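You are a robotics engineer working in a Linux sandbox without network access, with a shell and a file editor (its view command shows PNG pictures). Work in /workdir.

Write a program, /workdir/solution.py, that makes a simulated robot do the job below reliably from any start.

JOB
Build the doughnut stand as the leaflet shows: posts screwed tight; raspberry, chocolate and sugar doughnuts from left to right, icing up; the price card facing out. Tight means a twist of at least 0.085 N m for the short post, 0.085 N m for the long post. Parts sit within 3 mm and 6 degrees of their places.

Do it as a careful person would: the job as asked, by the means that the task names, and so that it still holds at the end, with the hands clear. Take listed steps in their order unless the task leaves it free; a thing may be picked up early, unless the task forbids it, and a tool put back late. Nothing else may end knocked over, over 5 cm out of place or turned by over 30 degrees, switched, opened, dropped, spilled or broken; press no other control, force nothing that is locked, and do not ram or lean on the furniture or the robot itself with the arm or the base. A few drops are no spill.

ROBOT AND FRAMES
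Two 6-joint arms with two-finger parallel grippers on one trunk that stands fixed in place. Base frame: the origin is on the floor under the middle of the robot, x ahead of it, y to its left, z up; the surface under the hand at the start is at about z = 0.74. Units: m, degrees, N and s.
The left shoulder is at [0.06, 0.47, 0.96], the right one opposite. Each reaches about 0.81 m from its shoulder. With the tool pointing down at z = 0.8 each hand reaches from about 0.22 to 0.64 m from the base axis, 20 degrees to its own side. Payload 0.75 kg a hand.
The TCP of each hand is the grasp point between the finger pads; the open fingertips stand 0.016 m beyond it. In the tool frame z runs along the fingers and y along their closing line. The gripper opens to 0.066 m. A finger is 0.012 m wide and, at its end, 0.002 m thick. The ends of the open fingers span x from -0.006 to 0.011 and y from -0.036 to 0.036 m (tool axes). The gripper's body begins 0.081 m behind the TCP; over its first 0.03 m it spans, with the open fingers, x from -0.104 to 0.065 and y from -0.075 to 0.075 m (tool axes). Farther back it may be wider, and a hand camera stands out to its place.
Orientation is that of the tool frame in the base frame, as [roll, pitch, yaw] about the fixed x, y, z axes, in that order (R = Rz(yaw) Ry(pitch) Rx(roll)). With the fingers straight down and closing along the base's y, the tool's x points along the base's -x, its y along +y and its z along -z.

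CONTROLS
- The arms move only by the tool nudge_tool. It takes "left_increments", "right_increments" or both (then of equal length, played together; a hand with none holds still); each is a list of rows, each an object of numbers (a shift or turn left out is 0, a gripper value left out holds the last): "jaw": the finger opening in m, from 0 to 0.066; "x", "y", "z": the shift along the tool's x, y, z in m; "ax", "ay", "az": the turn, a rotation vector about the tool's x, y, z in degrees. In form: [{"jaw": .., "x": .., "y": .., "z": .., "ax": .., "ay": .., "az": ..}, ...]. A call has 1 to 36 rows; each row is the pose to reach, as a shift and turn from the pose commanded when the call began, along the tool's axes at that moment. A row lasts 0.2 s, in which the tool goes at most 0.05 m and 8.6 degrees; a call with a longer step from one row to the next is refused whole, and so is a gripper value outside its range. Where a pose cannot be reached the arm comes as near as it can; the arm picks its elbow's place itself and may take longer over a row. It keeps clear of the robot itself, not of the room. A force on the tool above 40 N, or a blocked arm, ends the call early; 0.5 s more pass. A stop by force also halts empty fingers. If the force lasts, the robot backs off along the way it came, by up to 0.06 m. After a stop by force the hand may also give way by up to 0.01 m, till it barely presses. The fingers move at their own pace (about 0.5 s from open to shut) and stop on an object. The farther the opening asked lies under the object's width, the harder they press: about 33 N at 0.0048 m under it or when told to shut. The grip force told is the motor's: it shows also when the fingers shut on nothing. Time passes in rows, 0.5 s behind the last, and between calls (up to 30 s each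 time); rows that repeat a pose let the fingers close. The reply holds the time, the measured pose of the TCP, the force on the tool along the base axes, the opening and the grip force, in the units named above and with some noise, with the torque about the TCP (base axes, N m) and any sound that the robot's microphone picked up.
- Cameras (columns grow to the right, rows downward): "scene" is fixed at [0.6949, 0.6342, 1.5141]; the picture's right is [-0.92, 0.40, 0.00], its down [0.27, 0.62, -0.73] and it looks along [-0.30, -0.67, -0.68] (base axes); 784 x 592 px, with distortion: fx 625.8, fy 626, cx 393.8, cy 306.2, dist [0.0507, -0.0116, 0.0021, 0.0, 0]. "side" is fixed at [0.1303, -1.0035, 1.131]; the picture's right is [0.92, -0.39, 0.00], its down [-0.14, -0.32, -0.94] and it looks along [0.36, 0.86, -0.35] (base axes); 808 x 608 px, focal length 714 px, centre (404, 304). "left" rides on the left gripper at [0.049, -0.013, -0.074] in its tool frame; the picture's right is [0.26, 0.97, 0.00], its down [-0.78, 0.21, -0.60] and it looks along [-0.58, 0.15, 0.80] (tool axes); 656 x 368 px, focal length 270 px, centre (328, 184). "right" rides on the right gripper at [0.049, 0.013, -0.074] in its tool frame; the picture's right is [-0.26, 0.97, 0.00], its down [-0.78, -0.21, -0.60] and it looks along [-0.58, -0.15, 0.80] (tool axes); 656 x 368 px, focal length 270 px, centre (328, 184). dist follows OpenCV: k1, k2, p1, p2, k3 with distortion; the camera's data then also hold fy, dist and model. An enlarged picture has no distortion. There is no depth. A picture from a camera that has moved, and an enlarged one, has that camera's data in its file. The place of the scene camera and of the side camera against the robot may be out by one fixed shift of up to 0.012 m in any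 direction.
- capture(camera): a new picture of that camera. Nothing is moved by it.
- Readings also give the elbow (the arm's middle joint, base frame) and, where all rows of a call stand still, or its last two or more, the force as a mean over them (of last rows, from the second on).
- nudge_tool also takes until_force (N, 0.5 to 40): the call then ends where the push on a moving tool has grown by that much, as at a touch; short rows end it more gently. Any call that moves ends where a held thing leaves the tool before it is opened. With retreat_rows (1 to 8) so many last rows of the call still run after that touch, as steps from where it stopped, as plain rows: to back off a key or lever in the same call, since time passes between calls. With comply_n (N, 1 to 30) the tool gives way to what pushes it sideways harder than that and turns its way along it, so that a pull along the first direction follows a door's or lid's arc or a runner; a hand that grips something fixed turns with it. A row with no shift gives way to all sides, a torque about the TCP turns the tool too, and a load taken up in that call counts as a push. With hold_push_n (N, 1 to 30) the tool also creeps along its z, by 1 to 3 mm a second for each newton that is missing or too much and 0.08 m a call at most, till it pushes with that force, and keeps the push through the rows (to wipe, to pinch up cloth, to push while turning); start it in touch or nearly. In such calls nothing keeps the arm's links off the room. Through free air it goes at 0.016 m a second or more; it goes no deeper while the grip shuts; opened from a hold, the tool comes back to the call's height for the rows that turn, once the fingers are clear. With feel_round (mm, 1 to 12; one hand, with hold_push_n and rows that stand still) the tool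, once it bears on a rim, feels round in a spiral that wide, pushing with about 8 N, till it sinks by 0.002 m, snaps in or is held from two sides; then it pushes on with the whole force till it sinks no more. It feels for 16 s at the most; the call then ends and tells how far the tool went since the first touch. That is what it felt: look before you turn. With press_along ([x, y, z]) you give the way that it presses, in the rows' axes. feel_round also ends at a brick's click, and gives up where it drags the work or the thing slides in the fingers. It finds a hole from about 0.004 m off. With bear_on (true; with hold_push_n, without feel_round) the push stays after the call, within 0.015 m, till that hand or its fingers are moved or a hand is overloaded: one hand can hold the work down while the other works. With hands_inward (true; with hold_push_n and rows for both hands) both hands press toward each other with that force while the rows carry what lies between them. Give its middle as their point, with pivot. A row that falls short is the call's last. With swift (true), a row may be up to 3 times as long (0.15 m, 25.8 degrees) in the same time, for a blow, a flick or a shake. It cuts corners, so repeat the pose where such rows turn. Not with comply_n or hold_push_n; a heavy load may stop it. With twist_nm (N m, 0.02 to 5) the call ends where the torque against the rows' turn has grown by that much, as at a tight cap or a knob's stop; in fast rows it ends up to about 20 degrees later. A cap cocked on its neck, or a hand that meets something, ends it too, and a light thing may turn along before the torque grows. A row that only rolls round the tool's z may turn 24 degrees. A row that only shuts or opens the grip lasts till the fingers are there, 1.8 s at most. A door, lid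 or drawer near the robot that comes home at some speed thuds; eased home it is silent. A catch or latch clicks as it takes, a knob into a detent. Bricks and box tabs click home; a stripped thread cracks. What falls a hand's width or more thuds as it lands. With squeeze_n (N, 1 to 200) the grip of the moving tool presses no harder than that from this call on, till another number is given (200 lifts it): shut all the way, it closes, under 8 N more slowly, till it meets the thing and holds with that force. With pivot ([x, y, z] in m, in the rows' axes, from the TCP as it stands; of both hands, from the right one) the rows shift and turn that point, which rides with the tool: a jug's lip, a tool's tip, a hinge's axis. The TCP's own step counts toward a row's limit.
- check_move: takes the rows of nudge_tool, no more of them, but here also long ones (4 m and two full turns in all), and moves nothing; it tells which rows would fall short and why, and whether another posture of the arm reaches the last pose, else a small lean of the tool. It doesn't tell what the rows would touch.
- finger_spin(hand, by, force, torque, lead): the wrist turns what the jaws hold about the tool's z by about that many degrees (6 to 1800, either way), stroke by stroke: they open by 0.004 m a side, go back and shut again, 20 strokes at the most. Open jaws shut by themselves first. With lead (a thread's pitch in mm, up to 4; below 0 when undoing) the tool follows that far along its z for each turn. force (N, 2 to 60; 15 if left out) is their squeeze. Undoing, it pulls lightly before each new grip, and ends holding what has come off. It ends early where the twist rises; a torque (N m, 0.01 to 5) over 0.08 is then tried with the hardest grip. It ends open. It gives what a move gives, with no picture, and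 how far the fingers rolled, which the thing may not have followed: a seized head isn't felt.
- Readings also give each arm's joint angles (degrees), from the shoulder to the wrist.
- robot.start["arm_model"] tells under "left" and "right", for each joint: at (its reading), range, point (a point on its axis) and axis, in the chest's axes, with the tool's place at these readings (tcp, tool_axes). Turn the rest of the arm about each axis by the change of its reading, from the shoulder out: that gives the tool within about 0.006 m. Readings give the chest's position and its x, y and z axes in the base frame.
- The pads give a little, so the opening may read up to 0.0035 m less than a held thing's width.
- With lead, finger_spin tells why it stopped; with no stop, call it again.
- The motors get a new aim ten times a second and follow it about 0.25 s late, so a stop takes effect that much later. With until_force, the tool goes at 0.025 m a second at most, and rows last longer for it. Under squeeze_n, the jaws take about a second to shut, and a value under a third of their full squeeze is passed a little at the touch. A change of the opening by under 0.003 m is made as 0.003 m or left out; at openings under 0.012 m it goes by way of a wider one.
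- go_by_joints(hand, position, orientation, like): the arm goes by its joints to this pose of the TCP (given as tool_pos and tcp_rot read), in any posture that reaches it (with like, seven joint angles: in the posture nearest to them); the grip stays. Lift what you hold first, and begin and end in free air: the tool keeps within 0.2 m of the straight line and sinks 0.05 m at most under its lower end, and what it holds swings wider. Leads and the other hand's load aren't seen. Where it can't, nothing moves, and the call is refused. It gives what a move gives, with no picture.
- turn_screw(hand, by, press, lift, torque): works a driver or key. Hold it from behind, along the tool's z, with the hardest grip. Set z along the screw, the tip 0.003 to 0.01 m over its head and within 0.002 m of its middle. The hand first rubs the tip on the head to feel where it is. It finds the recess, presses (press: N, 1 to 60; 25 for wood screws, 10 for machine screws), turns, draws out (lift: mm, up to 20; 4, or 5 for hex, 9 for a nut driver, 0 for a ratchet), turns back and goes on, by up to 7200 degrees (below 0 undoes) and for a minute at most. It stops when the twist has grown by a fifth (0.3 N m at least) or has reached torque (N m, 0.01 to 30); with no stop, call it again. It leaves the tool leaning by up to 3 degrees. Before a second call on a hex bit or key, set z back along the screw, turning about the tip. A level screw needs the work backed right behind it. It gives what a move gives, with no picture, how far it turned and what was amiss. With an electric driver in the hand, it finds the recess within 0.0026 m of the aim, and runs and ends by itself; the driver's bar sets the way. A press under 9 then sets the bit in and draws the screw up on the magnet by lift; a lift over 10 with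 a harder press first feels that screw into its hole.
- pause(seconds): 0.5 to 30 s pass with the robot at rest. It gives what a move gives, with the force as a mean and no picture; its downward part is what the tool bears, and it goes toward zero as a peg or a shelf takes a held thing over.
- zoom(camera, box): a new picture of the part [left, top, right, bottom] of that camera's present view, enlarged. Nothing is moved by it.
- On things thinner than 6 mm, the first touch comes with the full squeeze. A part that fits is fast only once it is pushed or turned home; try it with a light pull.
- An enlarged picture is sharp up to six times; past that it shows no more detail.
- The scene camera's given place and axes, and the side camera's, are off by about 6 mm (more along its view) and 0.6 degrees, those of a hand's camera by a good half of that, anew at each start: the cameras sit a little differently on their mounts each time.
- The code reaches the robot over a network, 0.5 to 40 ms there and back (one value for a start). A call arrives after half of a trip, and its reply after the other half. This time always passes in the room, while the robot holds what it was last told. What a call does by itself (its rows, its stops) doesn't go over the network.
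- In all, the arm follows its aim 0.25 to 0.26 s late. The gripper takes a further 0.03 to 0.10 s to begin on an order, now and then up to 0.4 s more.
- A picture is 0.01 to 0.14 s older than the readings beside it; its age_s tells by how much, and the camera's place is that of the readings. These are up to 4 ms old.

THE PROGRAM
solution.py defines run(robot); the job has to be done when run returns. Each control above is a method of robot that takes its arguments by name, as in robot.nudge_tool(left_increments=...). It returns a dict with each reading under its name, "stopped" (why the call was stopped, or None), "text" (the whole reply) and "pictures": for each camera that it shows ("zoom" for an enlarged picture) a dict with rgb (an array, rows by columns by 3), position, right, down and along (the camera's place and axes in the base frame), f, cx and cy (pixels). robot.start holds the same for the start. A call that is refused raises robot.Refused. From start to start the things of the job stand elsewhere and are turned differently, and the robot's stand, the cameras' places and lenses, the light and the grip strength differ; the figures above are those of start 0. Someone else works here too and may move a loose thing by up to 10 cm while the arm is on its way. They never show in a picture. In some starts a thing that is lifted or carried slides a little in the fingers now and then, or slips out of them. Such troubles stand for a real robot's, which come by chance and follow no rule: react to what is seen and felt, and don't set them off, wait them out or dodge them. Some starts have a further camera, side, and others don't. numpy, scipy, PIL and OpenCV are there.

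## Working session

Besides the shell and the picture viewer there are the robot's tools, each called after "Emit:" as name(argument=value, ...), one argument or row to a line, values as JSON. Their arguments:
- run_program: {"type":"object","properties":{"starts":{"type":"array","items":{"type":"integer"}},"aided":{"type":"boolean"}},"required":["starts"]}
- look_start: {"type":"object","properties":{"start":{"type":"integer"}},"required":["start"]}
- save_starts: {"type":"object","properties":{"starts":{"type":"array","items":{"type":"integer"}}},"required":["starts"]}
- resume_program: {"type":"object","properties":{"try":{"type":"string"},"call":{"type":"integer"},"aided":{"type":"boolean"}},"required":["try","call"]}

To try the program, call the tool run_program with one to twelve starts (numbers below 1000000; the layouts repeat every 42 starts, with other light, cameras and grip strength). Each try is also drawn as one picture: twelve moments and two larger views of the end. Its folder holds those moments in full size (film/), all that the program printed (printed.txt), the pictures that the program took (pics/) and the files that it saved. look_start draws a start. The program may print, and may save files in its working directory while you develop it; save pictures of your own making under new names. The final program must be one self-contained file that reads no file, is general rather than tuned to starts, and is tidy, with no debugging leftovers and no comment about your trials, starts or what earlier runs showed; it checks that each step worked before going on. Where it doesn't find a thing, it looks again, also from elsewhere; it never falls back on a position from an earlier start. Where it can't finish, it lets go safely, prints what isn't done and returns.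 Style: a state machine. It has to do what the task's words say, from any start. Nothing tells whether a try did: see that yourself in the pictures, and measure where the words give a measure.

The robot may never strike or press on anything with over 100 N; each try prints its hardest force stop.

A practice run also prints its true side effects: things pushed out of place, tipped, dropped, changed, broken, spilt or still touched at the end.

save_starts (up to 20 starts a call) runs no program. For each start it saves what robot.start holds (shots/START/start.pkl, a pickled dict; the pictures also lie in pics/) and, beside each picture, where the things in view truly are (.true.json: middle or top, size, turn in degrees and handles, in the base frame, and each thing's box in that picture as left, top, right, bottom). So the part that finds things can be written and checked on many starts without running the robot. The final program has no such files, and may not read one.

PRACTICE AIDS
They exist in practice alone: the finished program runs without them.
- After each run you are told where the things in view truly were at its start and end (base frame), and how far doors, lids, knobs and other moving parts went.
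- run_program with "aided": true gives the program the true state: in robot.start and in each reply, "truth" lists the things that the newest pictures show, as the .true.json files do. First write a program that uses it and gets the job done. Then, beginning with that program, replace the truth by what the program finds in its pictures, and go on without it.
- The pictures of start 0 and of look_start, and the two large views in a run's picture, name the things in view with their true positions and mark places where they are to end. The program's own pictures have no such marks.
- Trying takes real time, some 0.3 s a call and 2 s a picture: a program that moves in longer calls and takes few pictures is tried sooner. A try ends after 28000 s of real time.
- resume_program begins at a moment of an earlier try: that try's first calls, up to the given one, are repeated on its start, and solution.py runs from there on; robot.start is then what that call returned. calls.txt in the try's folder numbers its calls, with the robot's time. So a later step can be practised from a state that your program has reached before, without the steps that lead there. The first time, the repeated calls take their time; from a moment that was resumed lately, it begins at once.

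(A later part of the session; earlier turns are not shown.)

```bash
cd /workdir; wc -l src/*; ls runs | tail -12; cat src/80_machine.py
```

```text
    38 src/10_head.py
    79 src/20_geom.py
   270 src/30_arm.py
    88 src/35_room.py
   188 src/40_view.py
   161 src/45_atlas.py
   126 src/50_stand.py
    98 src/55_calib.py
   149 src/58_things.py
   135 src/60_bench.py
   339 src/65_plan.py
   494 src/70_skills.py
   168 src/80_machine.py
  2333 total
036_start24
036_start25
036_start27
036_start29
037_start1
037_start12
037_start13
037_start18
037_start19
037_start2
037_start23
037_start27
# ---------------------------------------------------------------- the state machine
class State(Enum):
    SURVEY = auto()
    PLACE_BASE = auto()
    DISCS = auto()
    POSTS = auto()
    DOUGHNUTS = auto()
    CENTRE = auto()
    CARD = auto()
    INSPECT = auto()
    RECOVER = auto()
    DONE = auto()


MOST_STEPS, MOST_SETBACKS = 150, 8
RING_TOLERANCES = (0.0014, 0.0016, 0.0019, 0.0022, np.inf)
SURVEY_SHIFTS = ((0.0, 0.0), (0.04, 0.05), (-0.04, -0.05), (0.04, -0.05), (-0.04, 0.05))


class Job:
    """Each state does one step of the leaflet and gives the state that follows."""

    def __init__(self, robot):
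        self.robot, self.fitter = robot, Fitter(robot)
        self.bench, self.stand = self.fitter.bench, self.fitter.stand
        self.surveys = 0
        self.states = {State.SURVEY: self.survey, State.PLACE_BASE: self.place_base, State.DISCS: self.discs,
                       State.POSTS: self.posts, State.DOUGHNUTS: self.doughnuts, State.CENTRE: self.centre,
                       State.CARD: self.card, State.INSPECT: self.inspect, State.RECOVER: self.recover}

    def work(self):
        state, setbacks = State.SURVEY, 0
        for _ in range(MOST_STEPS):
            try:
                state = self.states[state]()
            except (Setback, self.robot.Refused) as setback:
                print(f"Setback in {state.name}: {setback}")
                state, setbacks = State.RECOVER, setbacks + 1
            if state is State.DONE or setbacks > MOST_SETBACKS:
                break
        self.finish()

    def next_step(self):
        built = self.bench.built
        if not any(built) and out_of_reach(planar(self.stand.pose[:3, 3]), planar(self.stand.pose[:3, 0]), self.bench.leaflet) > 0:
            return State.PLACE_BASE
        if not all(built):
            return State.DISCS
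        if not all(self.bench.twists):
            return State.POSTS
        if self.bench.unchecked is not None and self.fitter.thing is None:
            return State.CENTRE
        if any(self.bench.rings_wanted(stud) for stud in range(3)):
            return State.DOUGHNUTS
        return State.INSPECT if self.bench.card_in_slot else State.CARD

    def fetch(self, kind, local, hover):
        """Works towards having a part in the hand that can fit it; tells whether that is now so."""
        fitter, bench = self.fitter, self.bench
        if fitter.thing is not None:
            return True
        things, target = bench.loose(kind), self.stand.pose @ pose(local)
        if not things:
            raise Setback(f"no {kind} is in sight")
        cost, choice = cheapest((cost, (arm, thing, rotation)) for arm in fitter.arms for thing in things
                                for cost, rotation in [plan_fitting(arm, bench, thing, target, hover)])
        receiver, ferry = nearest_arm(fitter.arms, target[:3, 3]), None
        if choice is None:
            ferry = plan_detour(fitter.arms, bench, things, receiver)
            if ferry is None:
                raise Setback(f"no {kind} can be brought to the stand")
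        elif things[0].is_round and not choice[1].moves and cost > best_fitting(receiver, bench, things[0], target, hover) + 4.0:
            ferry = cheapest((cost, (thing, *plan)) for thing in things if not thing.moves
                             for cost, plan in [plan_ferry(fitter.arms, bench, thing, receiver)] if plan)[1]
        if ferry is None:
            return fitter.pick(*choice)
        fitter.ferry(*ferry)
        return False

    def survey(self):
        self.surveys += 1
        self.fitter.survey(SURVEY_SHIFTS[(self.surveys - 1) % len(SURVEY_SHIFTS)])
        return self.next_step()

    def place_base(self):
        arm, grip, shift, in_the_way, lane = plan_drag(self.fitter.arms, self.bench)
        if not in_the_way:
            self.fitter.drag(arm, grip, shift)
            return self.next_step()
        thing = in_the_way[0]
        plan = plan_ferry(self.fitter.arms, self.bench, thing, nearest_arm(self.fitter.arms, lane[-1]), lane)[1]
        if plan is None:
            raise Setback(f"a {thing.kind} cannot be taken out of the base's way")
        self.fitter.ferry(thing, *plan)
        return self.next_step()

    def discs(self):
        stud = self.bench.built.index([])
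        if self.fetch("disc", STUDS[stud], STUD_HEIGHT + 0.02):
            self.fitter.fit_disc(stud)
        return self.next_step()

    def posts(self):
        stud = next(stud for stud in (1, 0, 2) if not self.bench.twists[stud])
        if len(self.bench.built[stud]) > 1:
            self.fitter.tighten(stud)
        elif self.fetch(POSTS[stud], STUDS[stud] + THREAD_START * UP, 0.024):
            self.fitter.stand_post(stud)
        return self.next_step()

    def doughnuts(self):
        stud = next(stud for stud in range(3) if self.bench.rings_wanted(stud))
        local, over = self.fitter.ring_seat(stud)
        if self.fetch(FLAVOURS[stud], local, over + 0.015):
            self.bench.unchecked = stud
            self.fitter.thread_ring(stud)
        return self.next_step()

    def centre(self):
        """Looks at the doughnut that went on last, and shifts it till it lies round its post's middle."""
        fitter, stud = self.fitter, self.bench.unchecked
        for tolerance in RING_TOLERANCES:
            ring = fitter.read_stack(stud)
            offset = 0.0 if ring is None else flat_distance(ring.place, STUDS[stud])
            if offset <= tolerance:
                break
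            middle = STUDS[stud] + ring.place[2] * UP
            base = fitter.retake_ring(stud, ring)
            if base is None:
                break
            fitter.lay_ring(stud, apply(base, middle))
        self.bench.unchecked = None
        return self.next_step()

    def card(self):
        if self.fetch("card", SLOT, CARD_HOVER):
            self.fitter.insert_card()
        return self.next_step()

    def inspect(self):
        fitter = self.fitter
        fitter.use(fitter.arms[0])
        for turn in (0, 60, -60):
            fitter.look_at(self.stand.place((0.0, 0.0, 0.04)), 0.28, turn=turn, least_tilt=20)
        return State.DONE

    def recover(self):
        fitter, arm = self.fitter, self.fitter.arm
        arm.take_reading(self.robot.pause(seconds=1.0))
        if fitter.thing is not None and fitter.is_gripping(fitter.thing):
            fitter.back_off(UP, 0.12)
            fitter.find_base(self.stand.pose)
            fitter.thing.setbacks += 1
            if fitter.thing.setbacks % 2 == 0 and fitter.thing.kind != "card":
                fitter.put_aside()
            return self.next_step()
        fitter.hold(None, None)
        arm.grip(max(arm.jaw, arm.opening + 0.012 if arm.opening < 0.05 else WIDE_OPEN))
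        fitter.back_off(-arm.tool[:3, 2], 0.04)
        return State.SURVEY

    def finish(self):
        for arm in self.fitter.arms:
            self.fitter.park(arm)


def run(robot):
    Job(robot).work()
```

```bash
cd /workdir; cat src/70_skills.py
```

```text
# ---------------------------------------------------------------- looking, taking and putting
HOVER, CARD_HOVER = 0.035, 0.033
PECKS = 0.001 * np.array([0.0, 1.4, -1.4, 0.0, 2.8, -2.8, 0.7, -0.7, 4.2, -4.2])
CARD_TRIES = 0.001 * np.array([(0.0, 1.5), (0.0, 2.5), (0.8, 2.0), (-0.8, 2.0), (1.6, 1.5), (-1.6, 1.5), (0.4, 3.0), (-0.4, 3.0)])
THREAD_START = DISC_HEIGHT + 0.004      # a post's foot over the marble when its thread begins to bite
THREAD_TURNS, THREAD_PITCH = 4.0, 0.001
TIGHT, POST_SQUEEZE = 0.085, 30         # N m, N
PROOF_TWISTS = 10 * (TIGHT,) + 3 * (0.07,) + 3 * (0.055,)   # a weak grip slips before the wrist feels the whole twist


class Fitter:
    """The two arms at the bench, and the moves that the job is made of."""

    def __init__(self, robot):
        self.arms = [Arm(robot, "left"), Arm(robot, "right")]
        self.bench = Bench(self.arms)
        self.stand = self.bench.stand
        self.arm = self.arms[0]     # the arm at work; the other one is parked
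        self.thing = None           # the part in its hand
        self.held = None            # that part's pose in the tool frame

    # ---- getting about
    def park(self, arm):
        place = np.r_[arm.shoulder[:2] + (0.20, -0.10 * arm.side), 1.05]
        goal = arm.joints_for(pose(place, tool_rotation(-20 * arm.side)))
        if np.abs(goal - arm.q).max() > 6:
            travel(arm, goal, self.bench.obstacles() + [BLANKET], 0.22)

    def use(self, arm):
        for other in self.arms:
            if other is not arm:
                self.park(other)
        self.arm = arm

    def go(self, tool):
        travel(self.arm, self.arm.joints_for(tool), self.bench.obstacles())

    def back_off(self, way, most):
        """Draws the hand back the given way, as far as the arm can."""
        for distance in np.arange(most, 0.005, -0.01):
            path = self.arm.line_path(self.arm.tool, shifted(self.arm.tool, distance * way), 0.03)
            if path is not None:
                return self.arm.follow(path, learn=False)

    def look_at(self, target, distance, cover=(), **how):
        """A list with the view of the target from this far off, or an empty one if the arm cannot get there."""
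        obstacles = self.bench.obstacles() + list(cover)
        goal = viewpoint(self.arm, np.asarray(target), distance, obstacles, **how)
        if goal is None:
            return []
        travel(self.arm, goal, obstacles)
        return [self.arm.look()]

    # ---- finding things
    def survey(self, shift):
        """Looks the whole table over with both hands, calibrating them the first time."""
        views = []
        for arm in self.arms:
            self.use(arm)
            if arm.jaw < 0.06:
                self.park(arm)
                arm.grip(WIDE_OPEN)
            for x, y in SURVEY_SPOTS:
                views += self.look_at((x + shift[0], -arm.side * y + shift[1], TABLE), 0.38, [BLANKET])
            if arm not in self.stand.tips:
                views += self.calibrate(views)
        atlas = Atlas(views)
        if self.bench.holder is not None:
            self.find_base(self.stand.pose, atlas)
        self.bench.read(atlas)

    def calibrate(self, views):
        first = self.stand.pose is None
        guess, score = spot_slab(Atlas(views)) if first else (self.stand.pose, 1.0)
        if score < 0.3:
            raise Setback("the base is not in sight")
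        obstacles, views = self.bench.obstacles(), []
        for q in calibration_poses(self.arm, guess, obstacles, 8):
            travel(self.arm, q, obstacles)
            views.append(self.arm.look())
        self.stand.calibrate_on(views, guess, moved=first)
        return views

    def find_base(self, guess, atlas=None):
        """Measures the base's pose anew, from several sides if need be."""
        if atlas is not None:
            spotted, score = spot_slab(atlas)
            guess = spotted if score > 0.3 else guess
        for distance, turn in ((0.28, 0), (0.34, 70), (0.34, -70), (0.40, 0)):
            for view in self.look_at(guess[:3, 3], distance, [BLANKET], turn=turn):
                found = self.stand.locate(view, guess)
                if found is not None:
                    self.stand.pose = levelled(found, MARBLE)
                    return
        raise Setback("the base is not in sight")

    def see_base(self, view):
        """The base's pose from this view or, if that shows too little of it, from another look and back here."""
        seen, q, known = self.stand.track(view), self.arm.q, self.stand.pose
        if seen is not None:
            return seen
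        glance = plan_glance(self.arm, self.bench)
        if glance is not None:
            self.go(glance)
            seen = self.stand.track(self.arm.look())
        if seen is None:
            self.find_base(known)
            seen = self.stand.pose
            if np.max(flat_distance(apply(known, STUDS), apply(seen, STUDS))) > 0.004:
                raise Setback("the base is not where it was")
        travel(self.arm, q, self.bench.obstacles())
        return seen

    def measure(self, thing, views, rough):
        """Fits a part to the views; gives how far from its last known place it lies."""
        if thing.is_round and self.bench.is_flat_at(thing.place):
            thing.pose = pose(np.r_[thing.place[:2], self.bench.floor_at(thing.place)])
            spread = (0.01, 0.01, 0.0001, 0.01, 0.01, 0.01)
        elif thing.is_round:
            spread = (0.01, 0.01, 0.0005, 1.0, 1.0, 0.01)
        elif thing.kind == "card":
            spread = (0.01, 0.01, 0.001, 3.0, 0.5, 6.0)
        else:
            spread = (0.006, 0.006, 0.0015, 2.0, 2.0, 0.01)
        found, support = thing.fit(views, thing.pose, spread, (0.012, 0.005, 0.002, 0.0015)[0 if rough else 1:])
        if support < 0.45:
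            raise Setback(f"a {thing.kind} is not where it was")
        moved, thing.pose = flat_distance(found[:3, 3], thing.place), found
        return moved

    def measure_held(self, view):
        """Looks how the part lies in the fingers; gives by how much (degrees) it has swung there."""
        if self.thing.kind == "card":
            return 0.0
        found, support = self.thing.fit_held(view, self.held)
        if support < 0.5:
            return 0.0
        swing = lean(found[:3, 2] @ self.held[:3, :3])
        self.hold(self.thing, found)
        return swing

    # ---- taking and letting go
    def hold(self, thing, held):
        self.thing, self.held = thing, held
        self.arm.load = None if thing is None else apply(held, thing.hull_points())

    def is_gripping(self, thing):
        return thing.grip_range[0] < self.arm.opening < thing.grip_range[1]

    def pick(self, arm, thing, rotation):
        """Takes a part and lifts it; False if it lay elsewhere than thought, so that the grip needs a new plan."""
        self.use(arm)
        arm.jaw, views, known = thing.open_jaw, [], thing.pose
        if not thing.is_round:
            facing = heading(thing.pose[:3, 1]) if thing.kind == "card" else arm.bearing(thing.place)
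            for aside in (0, 50) if thing.kind == "card" else (50,):
                views += self.look_at(apply(thing.pose, 0.7 * thing.height * UP), 0.17, least_tilt=10,
                                      turn=wrap(arm.bearing(thing.place) - facing + aside))
        self.go(thing.grip_pose(rotation) @ pose((0.0, 0.0, -APPROACH)))
        views.append(arm.look())
        if self.measure(thing, views, rough=True) > 0.008:
            return False
        if thing.kind == "card":
            rotation = rot_z(heading(thing.pose[:3, 0]) - heading(known[:3, 0])) @ rotation
        arm.line(thing.grip_pose(rotation) @ pose((0.0, 0.0, -0.028)))
        self.measure(thing, views[:-1] + [arm.look()], rough=False)
        grip = thing.grip_pose(rotation)
        arm.line(grip @ pose((0.0, 0.0, -0.008)), 0.03)
        arm.line(grip, 0.01)
        arm.settle(grip, level=0.001, tries=3)
        arm.grip(0.0, thing.squeeze, rows=9 if thing.kind in FLAVOURS else 5)
        if not self.is_gripping(thing):
            raise Setback(f"the fingers missed the {thing.kind}")
        self.hold(thing, thing.in_grip(arm.tool))
        self.bench.take(thing)
        arm.line(shifted(arm.tool, (0.025 if thing.is_round else 0.038) * UP), 0.03)
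        self.check_hold()
        self.measure_held(arm.look())
        return True

    def check_hold(self):
        if not self.is_gripping(self.thing):
            raise Setback(f"the {self.thing.kind} slipped out of the fingers")

    def let_go(self):
        """Opens the fingers and draws the hand back."""
        self.arm.grip(self.thing.release_jaw, self.thing.squeeze, rows=4)
        self.hold(None, None)
        self.arm.line(self.arm.tool @ pose((0.0, 0.0, -0.035)))

    def lower(self, entry, depth, point=None, give=0.0033):
        """Lowers the hand from above the entry pose till it is depth under it or held up; gives how far under it got."""
        arm, point = self.arm, self.held[:3, 3] if point is None else point
        arm.line(shifted(entry, 0.008 * UP), 0.03)
        arm.line(shifted(entry, 0.002 * UP), 0.01)
        arm.settle(shifted(entry, 0.002 * UP), point, level=0.0005)
        return self.press(entry, 0.0005, depth, point, 0.0015, give)

    def press(self, entry, start, depth, point, step, give=0.0033):
        for aim in np.r_[np.arange(start, depth, step), depth]:
            self.arm.line(shifted(entry, -aim * UP), 0.012, learn=False)
            sunk = apply(entry, point)[2] - apply(self.arm.tool, point)[2]
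            if aim - sunk > give:
                break
        self.check_hold()
        return sunk

    def play(self, tool, point):
        """How far a point of the held part follows when the hand is moved to and fro along its closing line."""
        places = []
        for side in (1, -1, 0):
            self.arm.line(tool @ pose((0.0, 0.003 * side, 0.0)), 0.012, learn=False)
            places.append(apply(self.arm.tool, point))
        return abs((places[0] - places[1]) @ tool[:3, 1])

    # ---- moving things on the table
    def set_down(self, spot):
        cost, tool = plan_put(self.arm, self.bench, self.thing, self.held, spot, HOVER, on_stand=False, caution=0.3)
        if tool is None:
            raise Setback(f"there is no room to set the {self.thing.kind} down")
        self.go(shifted(tool, HOVER * UP))
        self.check_hold()
        self.arm.line(shifted(tool, 0.008 * UP), 0.03)
        self.press(tool, -0.003, 0.0, self.held[:3, 3], 0.003)
        self.thing.pose = levelled(self.arm.tool @ self.held, spot[2, 3])
        self.thing.moves += 1
        self.bench.things.insert(0, self.thing)
        self.let_go()

    def put_aside(self):
        """Sets the held part down on a free spot, so that it can be taken with a better grip."""
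        strains = spot_strains(self.bench, self.thing, nearest_arm(self.arms, self.stand.pose[:3, 3]))
        spot = plan_spot(self.arm, self.bench, self.thing, self.held, strains, tries=30)[1]
        if spot is None:
            raise Setback(f"there is no spot for the {self.thing.kind}")
        self.set_down(spot)

    def ferry(self, thing, arm, rotation, spot):
        """Moves a part to a spot, having seen that the spot is bare."""
        self.use(arm)
        around = apply(spot, lathe([(radius, 0.005) for radius in (0.01, 0.02, 0.03)], 12))
        for view in self.look_at(spot[:3, 3], 0.25):
            if flat_distance(spot[:3, 3], thing.place) > 0.08 and view.sample(view.ground, view.project(around[None])).mean() < 0.6:
                raise Setback("a spot that seemed free is taken")
        if self.pick(arm, thing, rotation):
            self.set_down(spot)

    def drag(self, arm, grip, shift):
        """Pulls the base along the table by one of its studs."""
        self.use(arm)
        arm.jaw, before = 0.03, self.stand.pose
        self.go(shifted(grip, 0.05 * UP))
        grip = self.see_base(arm.look()) @ inverse(before) @ grip
        arm.line(shifted(grip, 0.008 * UP), 0.03)
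        arm.line(grip, 0.01)
        arm.settle(grip, tries=3)
        arm.grip(0.0, rows=5)
        arm.haul(shift)
        arm.grip(0.0, rows=2)
        made = arm.tool[:3, 3] - grip[:3, 3]
        arm.grip(0.03)
        arm.line(shifted(arm.tool, 0.04 * UP))
        stud = min(STUDS, key=lambda stud: flat_distance(apply(before, stud), grip[:3, 3]))
        centres, turns = dragged(planar(before[:3, 3]), planar(before[:3, 0]), planar(stud), planar(made) / DRAG_STEP / 20)
        self.stand.pose = pose((centres[-1].real, centres[-1].imag, MARBLE), rot_z(np.angle(turns[-1], deg=True)))
        self.find_base(self.stand.pose)
        if np.max(flat_distance(apply(before, STUDS), self.stand.place(STUDS))) < 0.005:
            raise Setback("the base does not follow the pull")

    # ---- fitting the parts
    def plan_seat(self, local, hover):
        return plan_put(self.arm, self.bench, self.thing, self.held, self.stand.pose @ pose(local), hover, caution=0.3)

    def hover_over(self, local, hover):
        """Brings the held part over its place on the stand and looks; gives the part's pose there, as now seen."""
        for _ in range(3):
            tool = self.plan_seat(local, hover)[1]
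            if tool is None:
                raise Setback(f"there is no room to fit the {self.thing.kind}")
            seat = inverse(self.stand.pose) @ tool @ self.held
            self.go(shifted(tool, (hover + local[2] - seat[2, 3]) * UP))
            self.check_hold()
            view = self.arm.look()
            if self.measure_held(view) < 2.5:
                break
        return self.see_base(view) @ seat

    def seek_stud(self, entry, depth, caught, give):
        """Lowers the held part on to a stud, wiping to and fro if it is held up; gives how far it sank."""
        point = self.held[:3, 3]
        sunk = self.lower(entry, depth, give=give)
        if sunk < caught:
            self.play(shifted(entry, -(sunk + 0.002) * UP), point)
            sunk = self.press(entry, sunk + 0.002, max(depth, sunk + 0.002), point, 0.0015, give)
        return sunk

    def fit_disc(self, stud):
        for peck in PECKS:
            seat = self.hover_over(STUDS[stud], STUD_HEIGHT + 0.02)
            entry = shifted(seat, STUD_HEIGHT * UP) @ inverse(self.held) @ pose((peck, 0.0, 0.0))
            if (self.seek_stud(entry, 0.0065, 0.004, 0.0033) > 0.004
                    and self.press(entry, 0.009, STUD_HEIGHT, self.held[:3, 3], 0.003) > 0.013):
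                self.bench.built[stud].append("disc")
                self.let_go()
                return
            self.arm.line(shifted(entry, 0.01 * UP), 0.02, learn=False)
        raise Setback("the disc does not go on to its stud")

    def stands_over(self, seat):
        """Whether the held part shows upright and over this place."""
        self.measure_held(self.arm.look())
        part = self.arm.tool @ self.held
        return flat_distance(part[:3, 3], seat[:3, 3]) < 0.0045 and lean(part[:3, 2]) < 6.0

    def stand_post(self, stud):
        """Sets a post on its stud, where the thread begins."""
        for peck in PECKS:
            seat = self.hover_over(STUDS[stud] + THREAD_START * UP, 0.024)
            entry = shifted(seat, (STUD_HEIGHT - THREAD_START) * UP) @ inverse(self.held)
            entry = shifted(entry, peck * np.cross(entry[:3, 1], UP))
            sunk = self.seek_stud(entry, 0.008, 0.003, 0.0026)
            if (0.0005 < sunk < 0.006 and self.play(shifted(entry, (0.0012 - sunk) * UP), self.held[:3, 3]) < 0.0018
                    and self.stands_over(seat)):
                self.arm.line(shifted(entry, -(sunk + 0.001) * UP), 0.012, learn=False)
                self.bench.built[stud].append(self.thing.kind)
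                self.let_go()
                return
            self.arm.line(shifted(entry, 0.01 * UP), 0.02, learn=False)
        raise Setback("the post does not go on to its stud")

    def take_post(self, place):
        """Opens the fingers, turns the wrist all the way back, and grips the post afresh."""
        arm = self.arm
        arm.grip(0.03, rows=4)
        arm.settle(pose(place, tool_rotation(heading(-arm.tool[:3, 0]))), level=0.002, height=0.003, tries=2)
        arm.roll(-150 - arm.side * arm.q[5])
        grip = pose(place, tool_rotation(heading(-arm.tool[:3, 0])))
        arm.settle(grip, level=0.001, height=0.0015, tries=3)
        arm.grip(0.0, POST_SQUEEZE, rows=5)
        if not 0.011 < arm.opening < 0.016:
            raise Setback("the fingers missed the post on its stud")
        return grip

    def reach_for_post(self, stud):
        """Brings the open fingers round the top of a post that stands on its stud; gives the tool's place."""
        post = Thing(POSTS[stud], self.stand.pose @ pose(STUDS[stud] + THREAD_START * UP))
        self.use(nearest_arm(self.arms, post.place))
        arm, obstacles = self.arm, self.bench.obstacles()
        arm.jaw = post.open_jaw
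        grips = [post.grip_pose(tool_rotation(arm.bearing(post.place) + turn)) for turn in range(-140, 141, 20)]
        above = cheapest((awkwardness(arm, [tool], arm.jaw, obstacles) + 6 * unseen_marble(arm, tool, self.stand), tool)
                         for tool in (shifted(grip, 0.03 * UP) for grip in grips))[1]
        if above is None:
            raise Setback("no hand can stand upright over the post")
        self.go(above)
        view = arm.look()
        post.pose = self.see_base(view) @ pose(STUDS[stud] + THREAD_START * UP)
        place = post.grip_pose(above[:3, :3])[:3, 3] - 0.005 * UP
        self.measure(post, [view], rough=True)
        arm.line(pose(place, above[:3, :3]), 0.03)
        return place

    def tighten(self, stud):
        """Runs a post down its thread, twists it till the fingers slip, and measures the twist that it withstands."""
        place, bench = self.reach_for_post(stud), self.bench
        arm = self.arm
        while bench.turns[stud] < THREAD_TURNS:
            grip = self.take_post(place - bench.turns[stud] * THREAD_PITCH * UP)
            arm.line(shifted(grip, -0.001 * UP), 0.012, learn=False)
            for _ in range(4):
                arm.roll(75)
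                bench.turns[stud] += 75 / 360
                if bench.turns[stud] > THREAD_TURNS or flat_distance(arm.tool[:3, 3], place) > 0.004:
                    break
        place = place - THREAD_TURNS * THREAD_PITCH * UP
        for twist in PROOF_TWISTS:
            self.take_post(place)
            if not arm.roll(50, pace=5, twist_nm=twist):
                bench.twists[stud] = twist
                break
        for _ in range(3):
            self.take_post(place)
            arm.roll(35, pace=2.5)
        arm.grip(0.036, rows=4)
        arm.line(pose(place + 0.04 * UP, arm.tool[:3, :3]))
        if not bench.twists[stud]:
            raise Setback("the post does not come tight")

    def ring_seat(self, stud):
        """Where on the stand the next doughnut is to lie, and how far over that it clears the post."""
        height = self.bench.stack_top(stud) - MARBLE
        return STUDS[stud] + height * UP, DISC_HEIGHT + POST_LENGTHS[POSTS[stud]] - height

    def lay_ring(self, stud, place):
        """Lets the held doughnut go a little over this place, centred as well as the arm can."""
        rotation = self.arm.tool[:3, :3]
        tool = pose(place + 0.003 * UP - rotation @ self.held[:3, 3], rotation)
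        self.arm.line(tool, 0.012)
        self.arm.settle(tool, self.held[:3, 3], level=0.0006, height=0.002, tries=6)
        self.check_hold()
        self.bench.built[stud].append(self.thing.kind)
        self.let_go()

    def thread_ring(self, stud):
        local, over = self.ring_seat(stud)
        seat = self.hover_over(local, over + 0.015)
        tool = pose(seat[:3, 3] - self.arm.tool[:3, :3] @ self.held[:3, 3], self.arm.tool[:3, :3])
        entry = shifted(tool, (MARBLE + local[2] + over + 0.004 - seat[2, 3]) * UP)
        self.arm.line(entry, 0.02)
        self.arm.settle(entry, self.held[:3, 3], level=0.001, height=0.002, tries=3)
        self.arm.line(shifted(tool, 0.009 * UP), 0.035)
        self.lay_ring(stud, seat[:3, 3])

    def read_stack(self, stud):
        """Counts the doughnuts on a post from straight above; gives the top one, with its pose on the stand."""
        built = self.bench.built[stud]
        eye = self.stand.place(STUDS[stud] + (DISC_HEIGHT + POST_LENGTHS[POSTS[stud]] + 0.105) * UP)
        plan = plan_overhead(self.arms, self.bench, eye, self.arm)
        if plan is None:
            raise Setback("no hand can look down the post")
        self.use(plan[0])
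        self.arm.jaw = WIDE_OPEN
        self.go(plan[1])
        view = self.arm.look()
        base, known = self.see_base(view), len(built) - 2
        count, ring = top_ring(view, base @ pose(STUDS[stud] + DISC_HEIGHT * UP), range(max(1, known - 1), known + 2))
        built[2:] = [FLAVOURS[stud]] * count
        if ring is not None:
            ring.pose = levelled(inverse(base) @ ring.pose, DISC_HEIGHT + RING_HEIGHT * (count - 1))
        return ring

    def retake_ring(self, stud, ring):
        """Grips the top doughnut of a stack, given its pose on the stand; gives the base's pose as seen from there."""
        built, local = self.bench.built[stud], ring.pose
        ring.pose = self.stand.pose @ local
        built.pop()
        plan = plan_regrip(self.arms, self.bench, ring, self.arm)
        built.append(ring.kind)
        if plan is None:
            return None
        arm, grip = plan
        self.use(arm)
        self.go(grip @ pose((0.0, 0.0, -0.04)))
        base = self.see_base(arm.look())
        grip, ring.pose = shifted(grip, apply(base, local[:3, 3]) - ring.place), base @ local
        arm.line(grip @ pose((0.0, 0.0, -0.008)), 0.03)
        arm.line(grip, 0.01)
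        arm.settle(grip, level=0.001, height=0.0015, tries=4)
        arm.grip(0.0, ring.squeeze, rows=9)
        if not self.is_gripping(ring):
            raise Setback("the fingers missed the doughnut on its post")
        built.pop()
        self.hold(ring, ring.in_grip(arm.tool))
        return base

    def square_card(self):
        """Presses the card's lower edge on to the marble, which sets it square in the fingers, and sees how it then lies."""
        arm, places = self.arm, [SLOT + (x, 0.003, 0.0) for x in STUDS[::2, 0]]
        place = cheapest((self.plan_seat(place, 0.02)[0], place) for place in places)[1]
        if place is None:
            raise Setback("there is no room to set the card square")
        seat = self.hover_over(place, 0.02)
        self.press(seat @ inverse(self.held), -0.008, 0.008, PAD, 0.003, give=0.0045)
        self.thing.pose = levelled(arm.tool @ self.held, seat[2, 3])
        held = self.thing.in_grip(arm.tool)
        arm.line(shifted(arm.tool, 0.018 * UP), 0.02, learn=False)
        self.hold(self.thing, held @ pose((card_slide(arm.look(), held), 0.0, 0.0)))

    def insert_card(self):
        """Puts one corner into the slot first, slides it to the slot's end, and then lets the card down level."""
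        arm = self.arm
        for aside, beyond in CARD_TRIES:
            self.square_card()
            mouth = shifted(self.hover_over(SLOT, CARD_HOVER), BRASS[2] * UP)
            end = np.sign((arm.shoulder - mouth[:3, 3]) @ mouth[:3, 0])
            corner, middle = np.array([end * CARD[0] / 2, 0.0, 0.0]), self.held[:3, 3]

            def tool(outward, depth, slant):
                card = mouth @ pose(corner + (end * outward, aside, -depth), rot_y(end * slant)) @ pose(-corner)
                return card @ inverse(self.held)

            if self.lower(tool(-0.0025, 0.0, 7.0), 0.005, apply(self.held, corner)) > 0.0025:
                for slant in (7.0, 4.0, 2.0, 0.0):
                    arm.line(tool(beyond, 0.004, slant), 0.01, learn=False)
                sunk = self.press(tool(0.0, 0.0, 0.0), 0.005, 0.007, middle, 0.002)
                if sunk > 0.004 and self.play(tool(0.0, sunk - 0.001, 0.0), middle) < 0.004:
                    if self.press(tool(0.0, 0.0, 0.0), 0.008, BRASS[2] + 0.001, middle, 0.002) > BRASS[2] - 0.0025:
                        self.bench.card_in_slot = True
                        self.let_go()
                        return
            arm.line(shifted(arm.tool, 0.02 * UP), 0.02, learn=False)
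        raise Setback("the card does not go into its slot")
```

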